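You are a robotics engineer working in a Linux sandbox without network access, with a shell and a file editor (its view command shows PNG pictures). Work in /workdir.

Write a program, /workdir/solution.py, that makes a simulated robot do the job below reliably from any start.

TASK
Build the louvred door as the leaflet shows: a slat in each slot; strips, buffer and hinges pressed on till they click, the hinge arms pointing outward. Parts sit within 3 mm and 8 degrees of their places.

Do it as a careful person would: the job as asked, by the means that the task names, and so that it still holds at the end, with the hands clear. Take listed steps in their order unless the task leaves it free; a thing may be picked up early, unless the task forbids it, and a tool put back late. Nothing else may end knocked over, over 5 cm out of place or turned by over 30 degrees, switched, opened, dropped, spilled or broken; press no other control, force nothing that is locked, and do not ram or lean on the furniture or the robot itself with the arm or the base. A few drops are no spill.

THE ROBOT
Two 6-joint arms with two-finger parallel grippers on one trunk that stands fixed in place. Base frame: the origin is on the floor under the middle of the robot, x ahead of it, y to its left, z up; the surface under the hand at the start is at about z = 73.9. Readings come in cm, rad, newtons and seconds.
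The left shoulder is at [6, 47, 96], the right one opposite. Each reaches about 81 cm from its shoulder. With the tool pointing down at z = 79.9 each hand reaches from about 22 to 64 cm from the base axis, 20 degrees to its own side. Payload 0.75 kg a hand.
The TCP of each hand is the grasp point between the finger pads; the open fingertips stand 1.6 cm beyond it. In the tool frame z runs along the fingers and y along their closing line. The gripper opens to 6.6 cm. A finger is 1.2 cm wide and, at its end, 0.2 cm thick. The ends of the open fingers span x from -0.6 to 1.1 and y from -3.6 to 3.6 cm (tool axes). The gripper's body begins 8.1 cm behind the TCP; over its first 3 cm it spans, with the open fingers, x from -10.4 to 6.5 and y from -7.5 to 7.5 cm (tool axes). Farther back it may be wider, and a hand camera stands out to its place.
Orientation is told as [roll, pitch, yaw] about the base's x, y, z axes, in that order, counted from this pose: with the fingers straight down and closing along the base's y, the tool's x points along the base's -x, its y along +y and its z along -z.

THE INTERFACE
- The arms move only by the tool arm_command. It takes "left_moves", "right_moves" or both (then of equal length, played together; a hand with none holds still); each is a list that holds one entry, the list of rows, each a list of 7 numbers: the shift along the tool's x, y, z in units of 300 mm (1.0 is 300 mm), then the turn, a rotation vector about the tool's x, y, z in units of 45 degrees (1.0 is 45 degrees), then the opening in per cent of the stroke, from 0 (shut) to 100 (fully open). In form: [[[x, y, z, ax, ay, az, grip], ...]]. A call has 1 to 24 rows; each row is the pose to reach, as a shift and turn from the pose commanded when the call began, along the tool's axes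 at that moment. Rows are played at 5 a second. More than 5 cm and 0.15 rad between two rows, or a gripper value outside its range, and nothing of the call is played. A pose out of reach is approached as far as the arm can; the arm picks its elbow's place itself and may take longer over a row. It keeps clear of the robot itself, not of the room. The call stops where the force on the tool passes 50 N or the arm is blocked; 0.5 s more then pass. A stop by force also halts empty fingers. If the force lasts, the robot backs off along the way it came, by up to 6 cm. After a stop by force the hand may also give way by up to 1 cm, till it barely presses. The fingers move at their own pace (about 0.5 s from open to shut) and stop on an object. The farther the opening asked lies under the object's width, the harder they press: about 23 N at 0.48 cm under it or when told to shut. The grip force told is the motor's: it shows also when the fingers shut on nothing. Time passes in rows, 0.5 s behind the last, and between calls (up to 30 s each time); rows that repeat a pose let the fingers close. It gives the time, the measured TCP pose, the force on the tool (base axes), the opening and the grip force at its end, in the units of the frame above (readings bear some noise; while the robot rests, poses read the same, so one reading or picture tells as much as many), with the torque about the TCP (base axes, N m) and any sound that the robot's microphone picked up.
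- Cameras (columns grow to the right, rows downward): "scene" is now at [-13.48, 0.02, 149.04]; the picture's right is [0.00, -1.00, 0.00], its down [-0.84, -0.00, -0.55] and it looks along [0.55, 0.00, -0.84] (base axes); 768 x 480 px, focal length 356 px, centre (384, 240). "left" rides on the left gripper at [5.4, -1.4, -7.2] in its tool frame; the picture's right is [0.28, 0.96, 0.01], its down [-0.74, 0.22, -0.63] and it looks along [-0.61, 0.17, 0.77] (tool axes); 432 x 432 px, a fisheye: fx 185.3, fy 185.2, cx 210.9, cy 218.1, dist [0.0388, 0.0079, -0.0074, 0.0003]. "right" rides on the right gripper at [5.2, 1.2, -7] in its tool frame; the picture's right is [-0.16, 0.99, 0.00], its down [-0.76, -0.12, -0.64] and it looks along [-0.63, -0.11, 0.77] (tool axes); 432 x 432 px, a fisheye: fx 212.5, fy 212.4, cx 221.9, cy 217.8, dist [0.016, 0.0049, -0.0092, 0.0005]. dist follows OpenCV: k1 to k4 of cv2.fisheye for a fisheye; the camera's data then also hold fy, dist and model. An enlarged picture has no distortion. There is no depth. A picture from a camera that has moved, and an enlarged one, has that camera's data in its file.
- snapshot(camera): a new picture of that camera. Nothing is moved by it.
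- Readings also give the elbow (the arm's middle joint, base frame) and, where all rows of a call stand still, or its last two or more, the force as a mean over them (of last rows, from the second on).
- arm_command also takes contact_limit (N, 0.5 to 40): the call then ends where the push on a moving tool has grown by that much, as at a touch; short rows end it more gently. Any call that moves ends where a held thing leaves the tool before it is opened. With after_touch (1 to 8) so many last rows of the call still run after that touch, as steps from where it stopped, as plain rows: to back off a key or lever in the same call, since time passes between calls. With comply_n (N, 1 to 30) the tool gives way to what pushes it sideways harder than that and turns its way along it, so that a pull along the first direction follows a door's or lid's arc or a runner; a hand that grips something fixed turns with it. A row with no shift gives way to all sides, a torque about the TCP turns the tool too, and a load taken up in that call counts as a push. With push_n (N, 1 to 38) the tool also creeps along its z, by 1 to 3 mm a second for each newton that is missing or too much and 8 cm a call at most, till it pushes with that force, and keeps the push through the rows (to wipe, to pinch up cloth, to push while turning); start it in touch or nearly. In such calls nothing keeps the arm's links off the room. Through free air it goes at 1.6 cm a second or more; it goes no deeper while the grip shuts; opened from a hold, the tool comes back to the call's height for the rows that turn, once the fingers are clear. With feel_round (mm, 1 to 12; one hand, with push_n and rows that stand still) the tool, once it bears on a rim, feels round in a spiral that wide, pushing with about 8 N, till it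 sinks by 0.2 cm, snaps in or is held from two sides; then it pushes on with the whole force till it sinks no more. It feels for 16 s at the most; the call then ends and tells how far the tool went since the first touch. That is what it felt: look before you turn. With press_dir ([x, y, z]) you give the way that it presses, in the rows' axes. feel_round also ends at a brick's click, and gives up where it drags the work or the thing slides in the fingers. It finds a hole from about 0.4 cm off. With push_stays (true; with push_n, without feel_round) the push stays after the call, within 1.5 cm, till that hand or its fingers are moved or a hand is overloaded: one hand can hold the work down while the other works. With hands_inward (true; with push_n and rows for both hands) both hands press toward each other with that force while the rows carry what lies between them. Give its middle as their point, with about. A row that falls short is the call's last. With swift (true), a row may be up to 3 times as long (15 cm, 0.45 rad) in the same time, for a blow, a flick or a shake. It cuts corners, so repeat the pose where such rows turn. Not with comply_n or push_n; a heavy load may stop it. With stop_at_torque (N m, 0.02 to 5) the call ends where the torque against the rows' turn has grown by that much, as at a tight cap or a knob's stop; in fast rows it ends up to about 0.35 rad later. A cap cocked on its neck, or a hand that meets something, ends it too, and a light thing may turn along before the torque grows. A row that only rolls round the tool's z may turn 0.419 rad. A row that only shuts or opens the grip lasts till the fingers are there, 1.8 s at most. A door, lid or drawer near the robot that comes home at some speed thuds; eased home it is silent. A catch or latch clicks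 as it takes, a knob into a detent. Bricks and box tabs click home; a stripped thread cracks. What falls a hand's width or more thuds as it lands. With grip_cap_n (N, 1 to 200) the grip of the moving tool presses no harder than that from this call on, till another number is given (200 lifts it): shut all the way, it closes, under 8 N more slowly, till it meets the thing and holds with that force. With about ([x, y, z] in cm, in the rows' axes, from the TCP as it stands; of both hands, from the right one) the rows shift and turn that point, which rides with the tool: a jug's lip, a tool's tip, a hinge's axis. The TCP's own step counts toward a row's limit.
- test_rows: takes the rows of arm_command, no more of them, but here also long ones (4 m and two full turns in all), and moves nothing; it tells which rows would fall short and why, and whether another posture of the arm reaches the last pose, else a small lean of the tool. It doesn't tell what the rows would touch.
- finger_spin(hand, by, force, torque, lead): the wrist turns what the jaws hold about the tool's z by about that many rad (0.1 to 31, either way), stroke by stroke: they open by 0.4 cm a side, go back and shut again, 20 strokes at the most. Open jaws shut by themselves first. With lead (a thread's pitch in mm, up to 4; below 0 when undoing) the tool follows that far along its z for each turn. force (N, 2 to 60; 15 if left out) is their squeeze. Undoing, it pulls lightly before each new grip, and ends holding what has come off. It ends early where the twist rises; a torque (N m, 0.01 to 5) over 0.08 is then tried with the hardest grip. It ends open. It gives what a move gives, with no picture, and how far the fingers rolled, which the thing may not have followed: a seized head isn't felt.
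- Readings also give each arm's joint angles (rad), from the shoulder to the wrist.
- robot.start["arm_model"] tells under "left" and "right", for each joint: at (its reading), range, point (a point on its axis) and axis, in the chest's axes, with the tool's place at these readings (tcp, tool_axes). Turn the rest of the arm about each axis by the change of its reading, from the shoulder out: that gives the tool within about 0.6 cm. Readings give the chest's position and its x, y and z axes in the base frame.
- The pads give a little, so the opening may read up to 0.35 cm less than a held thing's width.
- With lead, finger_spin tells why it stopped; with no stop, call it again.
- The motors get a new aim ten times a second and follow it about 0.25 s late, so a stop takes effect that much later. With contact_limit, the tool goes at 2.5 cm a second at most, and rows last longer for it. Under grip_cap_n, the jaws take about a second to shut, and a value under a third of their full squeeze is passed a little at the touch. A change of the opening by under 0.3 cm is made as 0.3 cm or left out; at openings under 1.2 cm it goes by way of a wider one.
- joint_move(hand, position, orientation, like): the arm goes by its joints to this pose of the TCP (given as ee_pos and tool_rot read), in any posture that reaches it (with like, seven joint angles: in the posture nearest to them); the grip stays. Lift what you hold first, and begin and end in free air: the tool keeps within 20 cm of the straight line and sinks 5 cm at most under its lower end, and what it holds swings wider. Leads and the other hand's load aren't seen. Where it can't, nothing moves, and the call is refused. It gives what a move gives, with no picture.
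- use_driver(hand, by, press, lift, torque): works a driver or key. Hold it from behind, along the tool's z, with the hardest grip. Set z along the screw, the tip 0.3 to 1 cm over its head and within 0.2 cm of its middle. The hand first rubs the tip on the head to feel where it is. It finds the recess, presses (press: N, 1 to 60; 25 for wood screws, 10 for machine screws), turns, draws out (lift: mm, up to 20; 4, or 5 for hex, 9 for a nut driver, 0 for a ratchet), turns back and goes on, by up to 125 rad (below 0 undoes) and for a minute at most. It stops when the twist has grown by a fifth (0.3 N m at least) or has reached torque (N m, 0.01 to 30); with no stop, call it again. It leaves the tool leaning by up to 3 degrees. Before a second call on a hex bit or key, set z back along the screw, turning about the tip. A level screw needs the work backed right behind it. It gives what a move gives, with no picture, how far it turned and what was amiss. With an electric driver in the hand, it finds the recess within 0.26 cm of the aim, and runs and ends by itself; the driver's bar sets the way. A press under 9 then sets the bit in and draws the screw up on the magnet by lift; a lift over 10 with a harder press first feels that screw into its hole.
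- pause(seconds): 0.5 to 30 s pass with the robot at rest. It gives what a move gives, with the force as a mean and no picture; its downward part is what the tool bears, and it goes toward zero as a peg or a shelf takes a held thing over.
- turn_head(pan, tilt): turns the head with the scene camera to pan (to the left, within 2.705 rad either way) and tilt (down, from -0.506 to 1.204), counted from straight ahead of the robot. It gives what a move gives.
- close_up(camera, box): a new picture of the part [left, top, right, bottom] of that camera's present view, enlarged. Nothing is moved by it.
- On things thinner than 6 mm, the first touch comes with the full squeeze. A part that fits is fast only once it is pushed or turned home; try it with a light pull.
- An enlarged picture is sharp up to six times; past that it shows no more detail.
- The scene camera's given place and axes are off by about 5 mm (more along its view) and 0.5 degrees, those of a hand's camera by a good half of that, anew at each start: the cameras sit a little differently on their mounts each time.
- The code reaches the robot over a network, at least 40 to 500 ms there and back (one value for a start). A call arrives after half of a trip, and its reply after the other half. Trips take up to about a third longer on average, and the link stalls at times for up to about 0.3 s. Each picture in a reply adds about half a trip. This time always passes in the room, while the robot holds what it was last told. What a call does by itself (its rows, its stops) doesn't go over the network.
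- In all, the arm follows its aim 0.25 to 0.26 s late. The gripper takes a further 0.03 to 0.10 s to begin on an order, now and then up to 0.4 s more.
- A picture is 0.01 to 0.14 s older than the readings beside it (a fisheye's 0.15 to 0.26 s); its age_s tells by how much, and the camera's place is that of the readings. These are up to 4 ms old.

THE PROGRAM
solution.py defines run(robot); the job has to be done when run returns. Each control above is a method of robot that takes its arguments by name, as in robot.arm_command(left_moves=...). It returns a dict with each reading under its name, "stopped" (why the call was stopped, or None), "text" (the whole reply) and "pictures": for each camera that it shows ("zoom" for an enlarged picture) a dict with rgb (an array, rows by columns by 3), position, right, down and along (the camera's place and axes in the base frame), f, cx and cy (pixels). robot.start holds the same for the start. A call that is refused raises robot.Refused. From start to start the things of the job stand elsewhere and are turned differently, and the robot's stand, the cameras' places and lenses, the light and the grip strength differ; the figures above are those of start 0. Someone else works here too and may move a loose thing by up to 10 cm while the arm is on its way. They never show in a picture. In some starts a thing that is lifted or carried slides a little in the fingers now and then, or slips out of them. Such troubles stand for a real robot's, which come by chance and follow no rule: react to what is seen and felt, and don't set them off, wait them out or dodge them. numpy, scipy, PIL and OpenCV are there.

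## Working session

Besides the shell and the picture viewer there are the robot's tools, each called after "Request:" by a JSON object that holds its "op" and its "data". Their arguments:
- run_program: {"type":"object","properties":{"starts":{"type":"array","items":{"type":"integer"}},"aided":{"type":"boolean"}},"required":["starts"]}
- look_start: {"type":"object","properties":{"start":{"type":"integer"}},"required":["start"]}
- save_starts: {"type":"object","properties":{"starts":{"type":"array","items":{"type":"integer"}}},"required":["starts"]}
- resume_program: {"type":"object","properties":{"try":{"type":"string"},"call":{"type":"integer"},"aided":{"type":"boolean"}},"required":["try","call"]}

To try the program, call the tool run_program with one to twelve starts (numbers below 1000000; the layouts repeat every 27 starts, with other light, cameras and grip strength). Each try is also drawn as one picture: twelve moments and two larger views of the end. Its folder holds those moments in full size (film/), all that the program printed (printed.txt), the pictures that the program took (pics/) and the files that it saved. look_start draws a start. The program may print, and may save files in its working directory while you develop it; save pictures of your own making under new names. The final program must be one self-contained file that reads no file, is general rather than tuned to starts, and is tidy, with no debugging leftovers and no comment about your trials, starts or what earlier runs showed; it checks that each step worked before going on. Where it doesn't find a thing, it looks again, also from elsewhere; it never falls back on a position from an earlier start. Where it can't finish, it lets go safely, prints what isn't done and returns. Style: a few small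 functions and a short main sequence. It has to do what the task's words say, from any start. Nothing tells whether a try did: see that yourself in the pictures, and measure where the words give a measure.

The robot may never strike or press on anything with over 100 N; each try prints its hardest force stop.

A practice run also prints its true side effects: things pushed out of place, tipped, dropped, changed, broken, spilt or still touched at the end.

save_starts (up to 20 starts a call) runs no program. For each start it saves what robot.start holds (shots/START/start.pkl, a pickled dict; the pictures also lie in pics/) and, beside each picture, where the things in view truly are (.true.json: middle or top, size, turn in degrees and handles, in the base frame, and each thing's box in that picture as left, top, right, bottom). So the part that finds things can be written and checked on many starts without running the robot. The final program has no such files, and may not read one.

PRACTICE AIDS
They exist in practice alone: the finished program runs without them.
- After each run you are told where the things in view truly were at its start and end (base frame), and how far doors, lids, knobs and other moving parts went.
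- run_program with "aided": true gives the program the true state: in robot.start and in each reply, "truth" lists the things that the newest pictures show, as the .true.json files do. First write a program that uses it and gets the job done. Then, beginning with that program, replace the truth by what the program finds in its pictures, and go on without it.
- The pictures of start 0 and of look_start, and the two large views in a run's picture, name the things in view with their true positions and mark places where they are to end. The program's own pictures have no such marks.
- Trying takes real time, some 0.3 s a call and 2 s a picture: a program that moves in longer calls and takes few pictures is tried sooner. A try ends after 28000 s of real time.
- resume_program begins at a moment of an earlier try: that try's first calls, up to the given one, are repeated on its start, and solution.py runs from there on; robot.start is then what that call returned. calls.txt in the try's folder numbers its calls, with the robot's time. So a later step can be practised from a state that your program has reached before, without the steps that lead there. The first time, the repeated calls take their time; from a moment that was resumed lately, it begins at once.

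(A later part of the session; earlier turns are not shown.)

```bash
cd /workdir && ls && wc -l src/*.py
```

```text
__pycache__
arm_obs.pkl
bundle.py
dev.py
ed.py
exp_base.py
exp_press.py
exp_slats.py
lg.sh
mont.py
o1
o2
pics
runs
shots
sol_dev.py
solution.py
src
start0
t1.py
t10.py
t11.py
t12.py
t13.py
t13.sh
t14.py
t15.py
t2.py
t3.py
t4.py
t5.py
t6.py
t7.py
t8.py
t9.py
v
   73 src/a_geom.py
  318 src/b_vision.py
   96 src/c_shapes.py
  130 src/d_arm.py
  230 src/e_cell.py
  137 src/f_plan.py
  246 src/g_find.py
  211 src/h_skills.py
   34 src/z_main.py
 1475 total
```

```bash
cd /workdir && cat src/a_geom.py src/b_vision.py
```

```text
"""Builds the louvred door: slats, cover strips, hinges, buffer, in the leaflet's order.

Lengths are in cm, poses are 4x4 matrices in the base frame. Things are found by fitting
edge models to the pictures, and every grasp and insertion is aimed by such a fit.
"""
import collections
import functools
import itertools

import cv2
import numpy as np
from scipy import ndimage
from scipy.linalg import block_diag
from scipy.spatial import ConvexHull
from scipy.spatial.transform import Rotation

X, Y, Z = np.eye(3)
DEG = np.pi / 180
RANDOM = np.random.default_rng(0)


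class Failed(Exception):
    """A step did not work."""


class Lost(Exception):
    """There is no way to go on."""


# ---------------------------------------------------------------- poses

def unit(v):
    return v / (np.linalg.norm(v, axis=-1, keepdims=True) + 1e-12)


def size(v):
    return np.linalg.norm(v, axis=-1)


def pose(p=(0, 0, 0), R=np.eye(3)):
    T = np.eye(4)
    T[:3, :3], T[:3, 3] = R, p
    return T


def shift(x=0, y=0, z=0):
    return pose((x, y, z))


def turn(vector):
    return pose(R=cv2.Rodrigues(np.asarray(vector, float))[0])


def scaling(k):
    return np.diag([k, k, k, 1.0])


def inv(T):
    return np.linalg.inv(T)


def apply(T, points):
    return points @ T[..., :3, :3].mT + (T[:3, 3] if T.ndim == 2 else T[..., None, :3, 3])


def twist(T):
    """Shift and rotation vector of a pose."""
    return np.r_[T[:3, 3], Rotation.from_matrix(T[:3, :3]).as_rotvec()]


def untwist(v):
    return pose(v[:3]) @ turn(v[3:])


# ---------------------------------------------------------------- edge models

NO_EDGES = (None, None, None)


class Shape:
    """Sample points on the edges of a thing, and the convex solids that it fills.

    A sample holds its place, the edge's direction, the normals of the two faces that meet
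    there, the radius that the edge is rounded by, and whether it shows inside the outline too.
    """

    def __init__(self, step=0.3, short_step=None):
        self.step, self.short_step, self.samples, self.solids, self.hulls = step, short_step, np.zeros((0, 14)), [], []
        self.skin, self.dots = np.zeros((0, 3)), np.zeros((0, 3))

    def line(self, a, b, n1, n2, radius=0.0, crease=True):
        a, b = np.asarray(a, float), np.asarray(b, float)
        count = max(1, round(size(b - a) / (self.short_step if self.short_step and size(b - a) < 4 else self.step)))
        places = a + np.outer((np.arange(count) + 0.5) / count, b - a)
        rest = np.tile(np.r_[unit(b - a), n1, n2, radius, crease], (count, 1))
        self.samples = np.r_[self.samples, np.c_[places, rest]]

    def outline(self, points, normal=Z):
        """Lines drawn on a face."""
            self.line(a, b, normal, normal)

    def dot(self, x, y, z, radius):
        """A black disc on a top face."""
        self.outline(ring(x, y, z, radius, 14, closed=True))
        self.dots = np.r_[self.dots, [(x, y, z)]]

    def solid(self, foot, top, radius=0.0):
        """The convex solid between two rings; its skin is a sparse set of points along its edges."""
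        self.solids.append(np.unique(ConvexHull(np.r_[foot, top]).equations.round(3), axis=0) - [0, 0, 0, radius])
        middle = (foot + top).mean(0) / 2
        foot, top = (r + radius * np.sign(r - middle) for r in (foot[::len(foot) // 8 + 1], top[::len(top) // 8 + 1]))
        edges = zip(np.r_[foot, foot, top], np.r_[np.roll(foot, 1, 0), top, np.roll(top, 1, 0)])
        self.hulls.append(np.concatenate([np.linspace(a, b, int(size(b - a) / (5 * self.step)) + 1, False) for a, b in edges]))
        self.skin = np.unique(np.r_[self.skin, self.hulls[-1]], axis=0)
        return self

    def prism(self, foot, top, radius=0.0, creases=NO_EDGES):
        """A solid with its edges; creases: for foot, sides and top (None: no edges)."""
        both = np.r_[foot, top]
        self.solid(foot, top, radius)
        up = unit(np.cross(top[1] - top[0], top[2] - top[1]))
        up = up * np.sign(up @ (top[0] - foot[0]))
        sides = unit(np.cross(np.roll(foot, -1, 0) - foot, top - foot))
        sides *= np.sign(np.sum(sides * (foot - both.mean(0)), 1))[:, None]
        for i in range(len(foot)):
            edges = ((foot[i - 1], foot[i], -up), (foot[i], top[i], sides[i]), (top[i - 1], top[i], up))
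            for (a, b, normal), crease in zip(edges, creases):
                if crease is not None:
                    self.line(a, b, normal, sides[i - 1], radius, crease)

    def box(self, xs, ys, zs, radius=0.0, creases=NO_EDGES):
        xs, ys, zs = ((lo + radius, hi - radius) for lo, hi in (xs, ys, zs))
        self.prism(rectangle(xs, ys, zs[0]), rectangle(xs, ys, zs[1]), radius, creases)
        return self

    def scaled(self, k, edges=True):
        s = Shape()
        s.samples = self.samples[:None if edges else 0] * np.r_[k, k, k, np.ones(9), k, 1]
        s.solids = [planes * [1, 1, 1, k] for planes in self.solids]
        s.skin, s.dots, s.hulls = self.skin * k, self.dots * k, [hull * k for hull in self.hulls]
        return s


def rectangle(xs, ys, z):
    return np.array([(xs[0], ys[0], z), (xs[1], ys[0], z), (xs[1], ys[1], z), (xs[0], ys[1], z)], float)


def ring(x, y, z, radius, count=20, closed=False):
    a = np.arange(count + closed) * 2 * np.pi / count
    return np.c_[np.cos(a), np.sin(a), 0 * a] * radius / np.cos(np.pi / count) + [x, y, z]


def hidden(points, scene):
    """Which points (camera frame) lie behind one of the scene's (shape, pose in the camera frame)."""
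    out = np.zeros(len(points), bool)
    end = 1 - 0.25 / np.linalg.norm(points, axis=1)
    for shape, T in scene:
        back = inv(T)
        rays = points @ back[:3, :3].T
        for planes in shape.solids:
            rate = rays @ planes[:, :3].T + 1e-9
            at = -(planes @ back[:, 3] + 0.03) / rate
            enter = np.where(rate < 0, at, 0).max(1).clip(0)
            out |= enter < np.minimum(np.where(rate > 0, at, 1).min(1), end)
    return out


def gap(a, b, T):
    """The room between shapes a and b, where b lies at T (or at each of many T) in a's frame."""
    def room(solids, points):
        flat = np.c_[points.reshape(-1, 3), np.ones(points.size // 3)].T.astype(np.float32, order="C")
        least = np.min([(planes.astype(np.float32) @ flat).max(0) for planes in solids], 0)
        return least.reshape(points.shape[:-1]).min(-1)

    return np.minimum(room(a.solids, apply(T, b.skin)), room(b.solids, apply(inv(T), a.skin)))


# ---------------------------------------------------------------- pictures

def hue(tone):
    return tone - tone.mean(-1, keepdims=True)


class View:
    """A picture, its camera's true pose (eye), the arm that it rides on, and the arms' bodies at that time."""

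    def __init__(self, picture):
        self.rgb = picture["rgb"]
        self.told = pose(picture["position"], Rotation.from_matrix(
            np.c_[picture["right"], picture["down"], picture["along"]]).as_matrix())
        self.eye, self.arm, self.bodies = self.told, None, []
        self.f = np.array([picture["f"], picture.get("fy", picture["f"])])
        self.centre = np.array([picture["cx"], picture["cy"]]) - 0.5
        self.dist = picture.get("dist")
        self.size = np.array(self.rgb.shape[1::-1])
        self.tone = cv2.GaussianBlur(np.log(self.rgb.astype(np.float32) + 40), (0, 0), 0.8)
        self._distances = None

    def project(self, P):
        if self.dist is None:
            return P[..., :2] / P[..., 2:].clip(1e-3) * self.f + self.centre
        r = np.linalg.norm(P[..., :2], axis=-1, keepdims=True) + 1e-9
        a = np.arctan2(r, P[..., 2:]).clip(0, 1.4)
        return P[..., :2] / r * a * np.polyval(np.r_[self.dist[::-1], 1], a * a) * self.f + self.centre

    def rays(self, uv):
        """Directions in the base frame."""
        xy = (uv - self.centre) / self.f
        r = size(xy)[..., None] + 1e-9
        angles = np.linspace(0, 1.4, 200)
        a = np.arctan(r) if self.dist is None else np.interp(r, angles * np.polyval(np.r_[self.dist[::-1], 1], angles ** 2), angles)
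        return np.concatenate([xy / r * np.sin(a), np.cos(a)], -1) @ self.eye[:3, :3].T

    def ground(self, uv, height):
        """Where the pixels' rays come down to a height."""
        rays = self.rays(uv)
        return self.eye[:3, 3] + rays * ((height - self.eye[2, 3]) / rays[..., 2].clip(None, -0.05))[..., None]

    def pixels(self, points):
        return self.project(apply(inv(self.eye), points))

    def at(self, image, uv):
        ij = np.round(uv).astype(int).clip(0, self.size - 1)
        return image[ij[..., 1], ij[..., 0]]

    def covered(self, things, spare=3):
        """Which pixels these things cover, with some to spare."""
        mask = np.zeros(self.size[::-1], np.uint8)
        for thing in things:
            for P in (apply(inv(self.eye) @ thing.pose, hull) for hull in thing.shape.hulls):
                if np.all(unit(P)[:, 2] > 0.2):
                    cv2.fillConvexPoly(mask, cv2.convexHull(self.project(P).round().astype(np.int32)), 1)
        return cv2.dilate(mask, np.ones((3, 3)), iterations=spare) > 0

    def bench(self):
        """The tone of the bench, which is what shows warmest."""
        tones = self.tone[::4, ::4]
        cool = tones[..., 2] - tones[..., 0]
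        return np.median(tones[cool <= np.quantile(cool, 0.3)], 0)

    def paints(self):
        """How well each pixel suits each paint (0 to 1)."""
        def ramp(v, lo, hi):
            return ((v - lo) / (hi - lo)).clip(0, 1)

        cool = self.tone[..., 2] - self.tone[..., 0]
        pale, light = size(hue(self.tone - self.bench)) / size(hue(self.bench)), self.tone[..., 2] - self.bench[2]
        blue = ramp(cool, 0.15, 0.3)
        shade = cv2.dilate(self.tone[..., 2] * (blue > 0.5), np.ones((21, 21))) - self.tone[..., 2]
        warm = size(hue(self.tone)) / size(hue(self.bench)) * (cool < 0)
        return {"blue": blue, "lit blue": blue * ramp(shade, 0.35, 0.15), "white": ramp(pale, 0.3, 0.5) * ramp(light, 0.15, 0.35) * (1 - blue),
                "grey": ramp(pale, 0.55, 0.8) * (1 - blue), "steel": ramp(pale, -0.2, 0.3) * (1 - blue),
                "wood": ramp(warm, 0.3, 0.5)}

    def segments(self):
        """Straight edges, as pairs of pixels."""
        channels = (110 * (self.tone.mean(2) - 3.6), 128 + 120 * (self.tone[..., 2] - self.tone[..., 0]))
        found = [cv2.createLineSegmentDetector(quant=1.0).detect(c.clip(0, 255).astype(np.uint8))[0] for c in channels]
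        return np.concatenate([np.zeros((0, 2, 2))] + [f.reshape(-1, 2, 2) for f in found if f is not None])

    def shows(self, uv, margin=6):
        inside = np.all((uv > margin) & (uv < self.size - 1 - margin), axis=-1)
        if self.dist is None:
            return inside
        return inside & (np.linalg.norm(uv - self.centre, axis=-1) < self.size[0] / 2 - margin)

    def read(self, image, uv):
        uv = uv.astype(np.float32)
        return cv2.remap(image, uv[..., 0], uv[..., 1], cv2.INTER_LINEAR, borderMode=cv2.BORDER_REPLICATE)

    def edge_distance(self, uv, normals):
        """Pixels from each place to the nearest edge that runs about the same way."""
        if self._distances is None:
            gx, gy = (cv2.Sobel(self.tone, cv2.CV_32F, *d) * 125 for d in ((1, 0), (0, 1)))
            edges = cv2.Canny(gx.astype(np.int16), gy.astype(np.int16), 14, 28, L2gradient=True) > 0
            way = np.arctan2(2 * (gx * gy).sum(2), (gx * gx - gy * gy).sum(2))
            self._distances = np.array([cv2.distanceTransform(
                (~(edges & (np.cos(way - k * np.pi / 4) > 0.72))).astype(np.uint8), cv2.DIST_L2, 3) for k in range(8)])
        way = np.round(np.arctan2(normals[..., 1], normals[..., 0]) * 8 / np.pi).astype(int) % 8
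        ij = np.round(uv).astype(int).clip(0, self.size - 1)
        return self._distances[way, ij[..., 1], ij[..., 0]].clip(0, 100)

    def edge_offset(self, uv, normals, reach):
        """Pixels along each normal to the likeliest edge, and how clear that edge is (0 to 1)."""
        steps = np.arange(-np.ceil(reach) - 2, np.ceil(reach) + 3)
        lines = uv[:, None] + steps[:, None] * normals[:, None]
        along = normals[:, None, ::-1] * [1, -1]
        tones = sum(self.read(self.tone, lines + k * along) for k in (-1.5, 0, 1.5)) / 3
        g = np.sqrt(np.mean((tones[:, 2:] - tones[:, :-2]) ** 2, 2)) / 2
        a, b, c = g[:, :-2], g[:, 1:-1], g[:, 2:]
        offsets = steps[2:-2] + (c - a) / (2 * (2 * b - a - c).clip(1e-6))
        clear = ((b > a) & (b >= c)) * ((b - 0.006) / (b + 0.015)).clip(0)
        best = np.arange(len(uv)), np.argmax(clear * np.exp(-(steps[2:-2] / reach) ** 2), 1)
        return offsets[best].clip(-99, 99), clear[best]

    def edges(self, shape, T, scene=()):
        """The edges seen of a shape at T in the camera frame: places, directions, and which are outline."""
        P, along, n1, n2, radius, crease = np.split(shape.samples, [3, 6, 9, 12, 13], 1)
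        eye = unit(inv(T)[:3, 3] - P)
        f1, f2 = np.sum(n1 * eye, 1), np.sum(n2 * eye, 1)
        rim = f1 * f2 < 0
        along = np.where(np.sum(np.cross(eye, along) * (n1 + n2), 1, keepdims=True) < 0, -along, along)
        P = P + radius * unit(np.where(rim[:, None], np.cross(eye, along), n1 + n2))
        seen = rim | ((np.minimum(f1, f2) > 0) & (np.maximum(f1, f2) > 0.15) & (crease[:, 0] > 0))
        seen &= self.shows(self.project(apply(T, P))) & (np.abs(np.sum(along * eye, 1)) < 0.96)
        seen[seen] = ~hidden(apply(T, P[seen]), scene or [(shape, T)])
        return P[seen], along[seen], rim[seen]

    def place(self, T, P, along):
        """Pixels and pixel normals of edge samples."""
        uv = self.project(apply(T, P))
        return uv, unit(self.project(apply(T, P + 0.01 * along)) - uv)[:, ::-1] * [1, -1]


class Fit:
    """Fits numbers x to pictures; they are expected at zero, within sigma or with that covariance.

    scenes(x) gives for each view a list of (shape, pose in the camera frame).
    """

    def __init__(self, views, scenes, sigma):
        self.views, self.scenes = views, scenes
        self.root = np.diag(sigma) if np.ndim(sigma) == 1 else np.linalg.cholesky(sigma)
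        self.z = np.zeros(len(sigma))

    @property
    def x(self):
        return self.root @ self.z

    def linearise(self):
        """For each shape seen: its key, the view, pixels, normals, and how the pixels move per sigma."""
        nudged = [self.scenes(self.x + 1e-3 * step) for step in self.root.T]
        for i, (view, scene) in enumerate(zip(self.views, self.scenes(self.x))):
            for j, (shape, T) in enumerate(scene):
                P, along, _ = view.edges(shape, T, scene) if len(shape.samples) else ([], [], [])
                if len(P):
                    uv, normals = view.place(T, P, along)
                    moved = view.project(np.array([apply(other[i][j][1], P) for other in nudged]))
                    yield (i, j), view, uv, normals, (moved - uv) * 1e3

    def search(self, rounds=7, count=1200):
        """A coarse random search that narrows down on the best match."""
        terms = [(view, uv[::k], normals[::k], slope[:, ::k])
                 for _, view, uv, normals, slope in self.linearise() for k in [len(uv) // 120 + 1]]
        if not terms:
            return self
        slopes = np.concatenate([term[3] for term in terms], 1).reshape(len(self.z), -1)
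        ways, gains, _ = np.linalg.svd(slopes, full_matrices=False)
        ways = ways[:, gains > min(8, gains[0] / 2)]
        tries = 1.2 * RANDOM.standard_normal((count, ways.shape[1])) @ ways.T
        for tolerance in np.geomspace(5, 1.5, rounds):
            score = -0.5 * np.sum((tries + self.z) ** 2, 1)
            for view, uv, normals, slope in terms:
                d = view.edge_distance(uv + np.tensordot(tries, slope, 1), normals)
                score += np.sum(1 / (1 + (d / tolerance) ** 2), 1)
            elite = tries[np.argsort(-score)[:count // 20]]
            a, b, c = elite[RANDOM.integers(len(elite), size=(3, count))]
            tries = np.r_[elite, a + (b - c) * RANDOM.uniform(0.1, 0.6, (count, 1))]
        self.z = self.z + elite[0]
        return self

    def refine(self, reaches=(5, 3, 2, 1.5)):
        """Least squares on the nearest edges; then seen and found count the samples by (view, shape)."""
        for reach in reaches:
            terms = [(key, np.einsum("knd,nd->nk", slope, normals), *view.edge_offset(uv, normals, reach))
                     for key, view, uv, normals, slope in self.linearise()]
            step = np.zeros(len(self.z))
            for tolerance in reach * np.array([1, 0.7, 0.5, 0.35, 0.35]):
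                H, g = np.eye(len(step)), -self.z
                for _, J, offset, clear in terms:
                    w = clear / (1 + ((offset - J @ step) / tolerance) ** 2) / (0.5 + tolerance) ** 2
                    H, g = H + (J.T * w) @ J, g + (J.T * w) @ offset
                step = np.linalg.solve(H, g)
            self.z = self.z + step
        self.spread = self.root @ inv(H) @ self.root.T
        self.seen = {key: len(J) for key, J, _, _ in terms}
        self.found = {key: np.sum((clear > 0.15) * np.exp(-((offset - J @ step) / 1.2) ** 2))
                      for key, J, offset, clear in terms}
        self.score = sum(self.found.values()) - self.z @ self.z
        return self

    def match(self, index, view=None):
        """The share of a shape's visible edges that the pictures bear out."""
        keys = [key for key in self.seen if key[1] == index and view in (None, key[0])]
        return sum(self.found[key] for key in keys) / (sum(self.seen[key] for key in keys) + 3)
```

```bash
cd /workdir && cat src/c_shapes.py src/d_arm.py
```

```text
# ---------------------------------------------------------------- the kit, at its nominal size

FRAME_HEIGHT = 3.4
SLOT_LEAN = 35 * DEG
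SLOT_PITCH = 3.0
TIP = np.array([0.32, 0, 1.62])
PINCH = np.array([0.32, 0, 1.25])


def frame_shape():
    """Origin in the middle of the top face; the slots lean toward +x, the hinges go on at +y."""
    s = Shape(0.5)
    s.box((-16.5, 16.5), (-12.3, 12.3), (-FRAME_HEIGHT, 0), creases=(False, False, True))
    s.solids = []
    slots = SLOT_PITCH * np.arange(8)
    for k in (-1, 1):
        s.box((-16.5, 16.5), sorted((7 * k, 12.3 * k)), (-FRAME_HEIGHT, 0))
        s.box(sorted((13.5 * k, 16.5 * k)), (-7, 7), (-FRAME_HEIGHT, 0))
        mouths = [(x + dx, k * y, 0) for x in slots for dx, y in ((-9.97, 7), (-9.97, 8), (-8.86, 8), (-8.86, 7))]
        s.outline([(-13.5, 0, 0), (-13.5, 7 * k, 0), *mouths, (13.5, 7 * k, 0), (13.5, 0, 0)])
        s.outline([(-13.5, 7 * k, -FRAME_HEIGHT), (13.5, 7 * k, -FRAME_HEIGHT)], -k * Y)
        s.outline([(13.5 * k, -7, -FRAME_HEIGHT), (13.5 * k, 7, -FRAME_HEIGHT)], -k * X)
        s.outline(ring(10.5 * k, 10.3, 0, 1.35, closed=True))
        for y in (-7.8, 7.8):
            s.prism(ring(14.3 * k, y, 0, 0.29, 10), ring(14.3 * k, y, 0.8, 0.29, 10), creases=(None, False, None))
    s.dot(0, -10.3, 0, 0.55)
    return s


def slat_shape():
    """Origin in the middle; its length runs along y, its width along z."""
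    s = Shape(0.35, 0.14)
    s.box((-0.3, 0.3), (-7.9, 7.9), (-1.6, 1.6), 0.2, creases=(False,) * 3)
    return s


def strip_shape():
    """Origin in the middle of the underside; its length runs along y."""
    s = Shape(0.5, 0.15)
    s.box((-0.8, 0.8), (-15.3, 15.3), (0, 0.5), creases=(False, False, True))
    s.box((-0.72, 0.72), (-12.8, 12.8), (0.35, 1.55), 0.15, creases=(None, False, True))
    for y in (-14.3, 14.3):
        s.dot(0, y, 0.5, 0.35)
    return s


def hinge_shape():
    """Origin under the plate, on the cup's axis; the arm points along +y."""
    s = Shape(0.25)
    s.prism(ring(0, 0, -1.12, 1.28), ring(0, 0, 0, 1.28), creases=(False, False, None))
    s.box((-2.4, 2.4), (-1.18, 1.18), (0, 0.12), creases=(False, None, False))
    s.box((-0.56, 0.56), (-0.62, 0.36), (0.12, 1.57), creases=(None, False, None))
    s.box((-0.78, 0.78), (-0.75, 4.64), (1.57, 2.88), 0.1, creases=(True, True, True))
    for dot in ((0, 1.89, 2.88, 0.345), (0, 3.7, 2.88, 0.345), (-1.8, 0, 0.12, 0.3), (1.8, 0, 0.12, 0.3)):
        s.dot(*dot)
    return s


def buffer_shape():
    """Origin under the body, where the peg begins; the black tip points along +z."""
    s = Shape(0.15)
    s.prism(ring(0, 0, -0.95, 0.35, 14), ring(0, 0, 0, 0.35, 14), 0.15, (False, False, None))
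    s.prism(ring(0, 0, 0.05, 0.75, 24), ring(0, 0, 1.15, 0.75, 24), 0.05, (True, False, True))
    s.prism(ring(0, 0, 1.2, 0.25, 14), ring(0, 0, 1.56, 0.25, 14), 0.25, (None, False, False))
    s.outline(ring(0, 0, 1.21, 0.5, 14, closed=True))
    s.dots = np.array([(0, 0, 1.7)])
    return s


@functools.cache
def gripper_shape(width, edges=None):
    """The gripper in the tool frame; with edges=False, the outline of the fingers' ends is sampled."""
    s = Shape()
    for k in (-1, 1):
        tip, waist, bulge, root = (rectangle(xs, k * (width / 2 + np.array(ys)), z) for xs, ys, z in (
            ((-0.17, 0.8), (0.02, 0.195), 1.63), ((-1.63, 1.63), (0.42, 2.02), -2.5),
            ((-2.6, 3.0), (0.6, 3.0), -4.0), ((-2.8, 3.0), (0.8, 3.0), -7.6)))
        s.step = 0.15
        s.prism(waist, tip, creases=(None, edges, edges))
        s.step = 0.5
        s.solid(waist, bulge)
        s.solid(bulge, root)
    s.box((-2.2, 2.2), (-7.5, 7.5), (-10.2, -7.7)).box((-3.8, 2.0), (-2.6, 2.6), (-22, -10.2))
    s.box((4.2, 6.6), (-2.4, 2.4), (-11, -7.8))
    s.solid(rectangle((-10.5, -6.0), (-2.3, 2.3), -10.2), rectangle((-11.8, -3.8), (-2.3, 2.3), -14))
    s.skin = np.r_[s.skin, rectangle((4.2, 6.4), (-2.4, 2.4), -6.0)]
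    return s


FRAME, SLAT, STRIP, HINGE, BUFFER = frame_shape(), slat_shape(), strip_shape(), hinge_shape(), buffer_shape()
HOLDER = Shape(0.5).box((-3.5, 3.5), (-13.5, 13.5), (-0.85, 0.85), creases=(True, False, True))
RACK_BAY = Shape(1).box((-1.7, 1.7), (-6, 6), (-2.4, -1.7)).box((-1.7, 1.7), (-6, -4.6), (-2.4, -0.4)).box((-1.7, 1.7), (4.6, 6), (-2.4, -0.4))
LINK = Shape(1).box((-2.5, 2.5), (-3, 3), (-2, 31))


# ---------------------------------------------------------------- the arms

UPPER_ARM, FOREARM, HAND, ELBOW_BEND, STROKE = 30.594, 30.0, 19.97, 0.1965, 6.6
AXES = (Z, Y, Y, Z, Y, Z)
JOINT_RANGE = np.array([(-3.0, -1.8, 0.4, -3.03, 0.15, -3.03), (3.0, 1.22, 3.0, 3.03, 2.2, 3.03)])
JOINT_OFFSET = np.array([0.018, 0.008, 0.01, 0.045, 0.028, 0.028])
DEAD_BAND = np.array([0.003, 0.012, 0.006, 0.003, 0.003, 0.003])
SAG = np.array([0, 0.02, 0.006, 0, 0, 0])
STIFFNESS = 100 * np.array([70, 235, 250, 55, 85, 10])
HAND_PLAY = np.repeat([0.08, 0.004], 3)


class Arm:
    """One arm. Its joint angles q are the true ones: the readings plus the offsets found for them."""

    def __init__(self, robot, name):
        self.robot, self.name, self.side = robot, name, 1 if name == "left" else -1
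        self.shoulder = np.add(robot.start["chest position"], robot.start["arm_model"][name]["point"][1])
        self.offset, self.way, self.trim, self.opening = np.zeros(6), np.zeros(6), np.eye(4), STROKE
        self.clicked = False
        self.note(robot.start)
        self.command = self.read
        self.mount = inv(self.hand) @ View(robot.start["pictures"][name]).told

    def note(self, reply):
        self.reply, self.width = reply, reply[self.name + "_width"]
        self.clicked |= any(word in str(reply.get("heard")) for word in ("snap", "click"))
        self.read = np.delete(reply[self.name + "_joint angles"], 2) * [-self.side, 1, 1, -self.side, 1, -self.side]

    @property
    def q(self):
        return self.read + self.offset

    @property
    def hand(self):
        return self.fk(self.q) @ self.trim

    pose = hand

    def links(self, q):
        """The poses at the six joints and at the TCP."""
        T, poses = pose(self.shoulder), []
        for axis, angle, length in zip(AXES, q + [0, ELBOW_BEND, -ELBOW_BEND, 0, 0, 0],
                                       (0, UPPER_ARM, FOREARM, 0, 0, HAND)):
            poses.append(T @ turn(axis * angle))
            T = poses[-1] @ shift(z=length)
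        return np.array(poses + [T])

    def fk(self, q):
        return self.links(q)[-1]

    def ik(self, T):
        """Joint angles for one hand pose or many; out of reach, the elbow comes out stretched."""
        T = T @ inv(self.trim)
        wrist = T[..., :3, 3] - HAND * T[..., :3, 2] - self.shoulder
        elbow = np.arccos(np.clip((size(wrist) ** 2 - UPPER_ARM ** 2 - FOREARM ** 2) / (2 * UPPER_ARM * FOREARM), -1, 1))
        pan = np.arctan2(wrist[..., 1], wrist[..., 0])
        lift = np.arccos(unit(wrist)[..., 2]) - np.arctan2(np.sin(elbow), UPPER_ARM / FOREARM + np.cos(elbow))
        forearm = Rotation.from_euler("ZY", np.c_[pan.ravel(), (lift + elbow).ravel()]).as_matrix()
        M = forearm.reshape(*pan.shape, 3, 3).mT @ T[..., :3, :3]
        return np.stack([pan, lift - ELBOW_BEND, elbow + ELBOW_BEND, np.arctan2(M[..., 1, 2], M[..., 0, 2]),
                         np.arccos(M[..., 2, 2].clip(-1, 1)), np.arctan2(M[..., 2, 1], -M[..., 2, 0])], -1)

    def margin(self, T):
        """How far the joints stay from their limits at these hand poses."""
        read = self.ik(T) - self.offset
        return np.minimum(read - JOINT_RANGE[0], JOINT_RANGE[1] - read).min(-1)

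    def send(self, commands, pace=1.0):
        """Plays joint commands as rows."""
        poses = [self.fk(self.command)]
        for a, b in zip([self.command] + commands, commands):
            for count in itertools.count(1):
                steps = [self.fk(q) for q in np.linspace(a, b, count + 1)]
                strides = np.array([twist(inv(u) @ v) for u, v in zip(steps, steps[1:])])
                if size(strides[:, :3]).max() < 4.8 * pace and size(strides[:, 3:]).max() < 0.14 * pace:
                    break
            poses += steps[1:]
        self.command = commands[-1]
        for first in range(0, len(poses) - 1, 20):
            rows = [[*(twist(inv(poses[first]) @ T) / np.repeat([30, 45 * DEG], 3)).tolist(), 100 * self.opening / STROKE]
                    for T in poses[first + 1:first + 21]]
            self.note(self.robot.arm_command(**{self.name + "_moves": [rows]}))
            trace(self)
            if self.reply["stopped"]:
                self.command = self.read - SAG
                raise Failed(f"the {self.name} arm stopped: {self.reply['stopped']}")

    def play(self, path, pace=1.0, free=True):
        """Goes through joint angles, leading each joint by its dead band. A free move ends without contact."""
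        commands = []
        for a, b in zip([self.q, *path], path):
            way = np.where(np.abs(b - a) > 0.002, np.sign(b - a), self.way)
            if np.any(way != self.way):
                commands.append(([self.command] + commands)[-1] + (way - self.way) * DEAD_BAND)
            commands.append(b - self.offset - SAG + way * DEAD_BAND)
            self.way = way
        self.send(commands + commands[-1:], pace)
        if free:
            self.command = self.read - SAG + self.way * DEAD_BAND

    def slide(self, goal, pace=0.25, free=True):
        """Moves the hand along a straight line."""
        step = twist(inv(self.hand) @ goal)
        shares = np.linspace(0, 1, int(size(step[:3]) / 2) + 2)[1:]
        self.play(list(self.ik(np.array([self.hand @ untwist(step * k) for k in shares]))), pace, free)

    def press(self, point, forces):
        """Presses a point straight down, harder and harder, till there is a click. Each joint gives its own share."""
        rest = self.command
        arms = np.array([np.cross(point - T[:3, 3], -Z) @ T[:3, :3] @ axis for T, axis in zip(self.links(self.q), AXES)])
        for force in forces:
            felt = size(self.reply.get(self.name + "_mean force", self.reply[self.name + "_contact_force"]))
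            log("   press", force, felt, self.clicked)
            if self.clicked or felt > 46:
                break
            self.send([rest + force * arms / STIFFNESS] * 3)
        self.send([rest])

    def grip(self, opening):
        self.opening = float(np.clip(opening, 0, STROKE))
        self.send([self.command] * 3)

    def view(self):
        self.note(self.robot.pause(seconds=0.5))
        view = View(self.robot.snapshot(camera=self.name)["pictures"][self.name])
        view.eye, view.arm = self.hand @ self.mount, self
        return view
```

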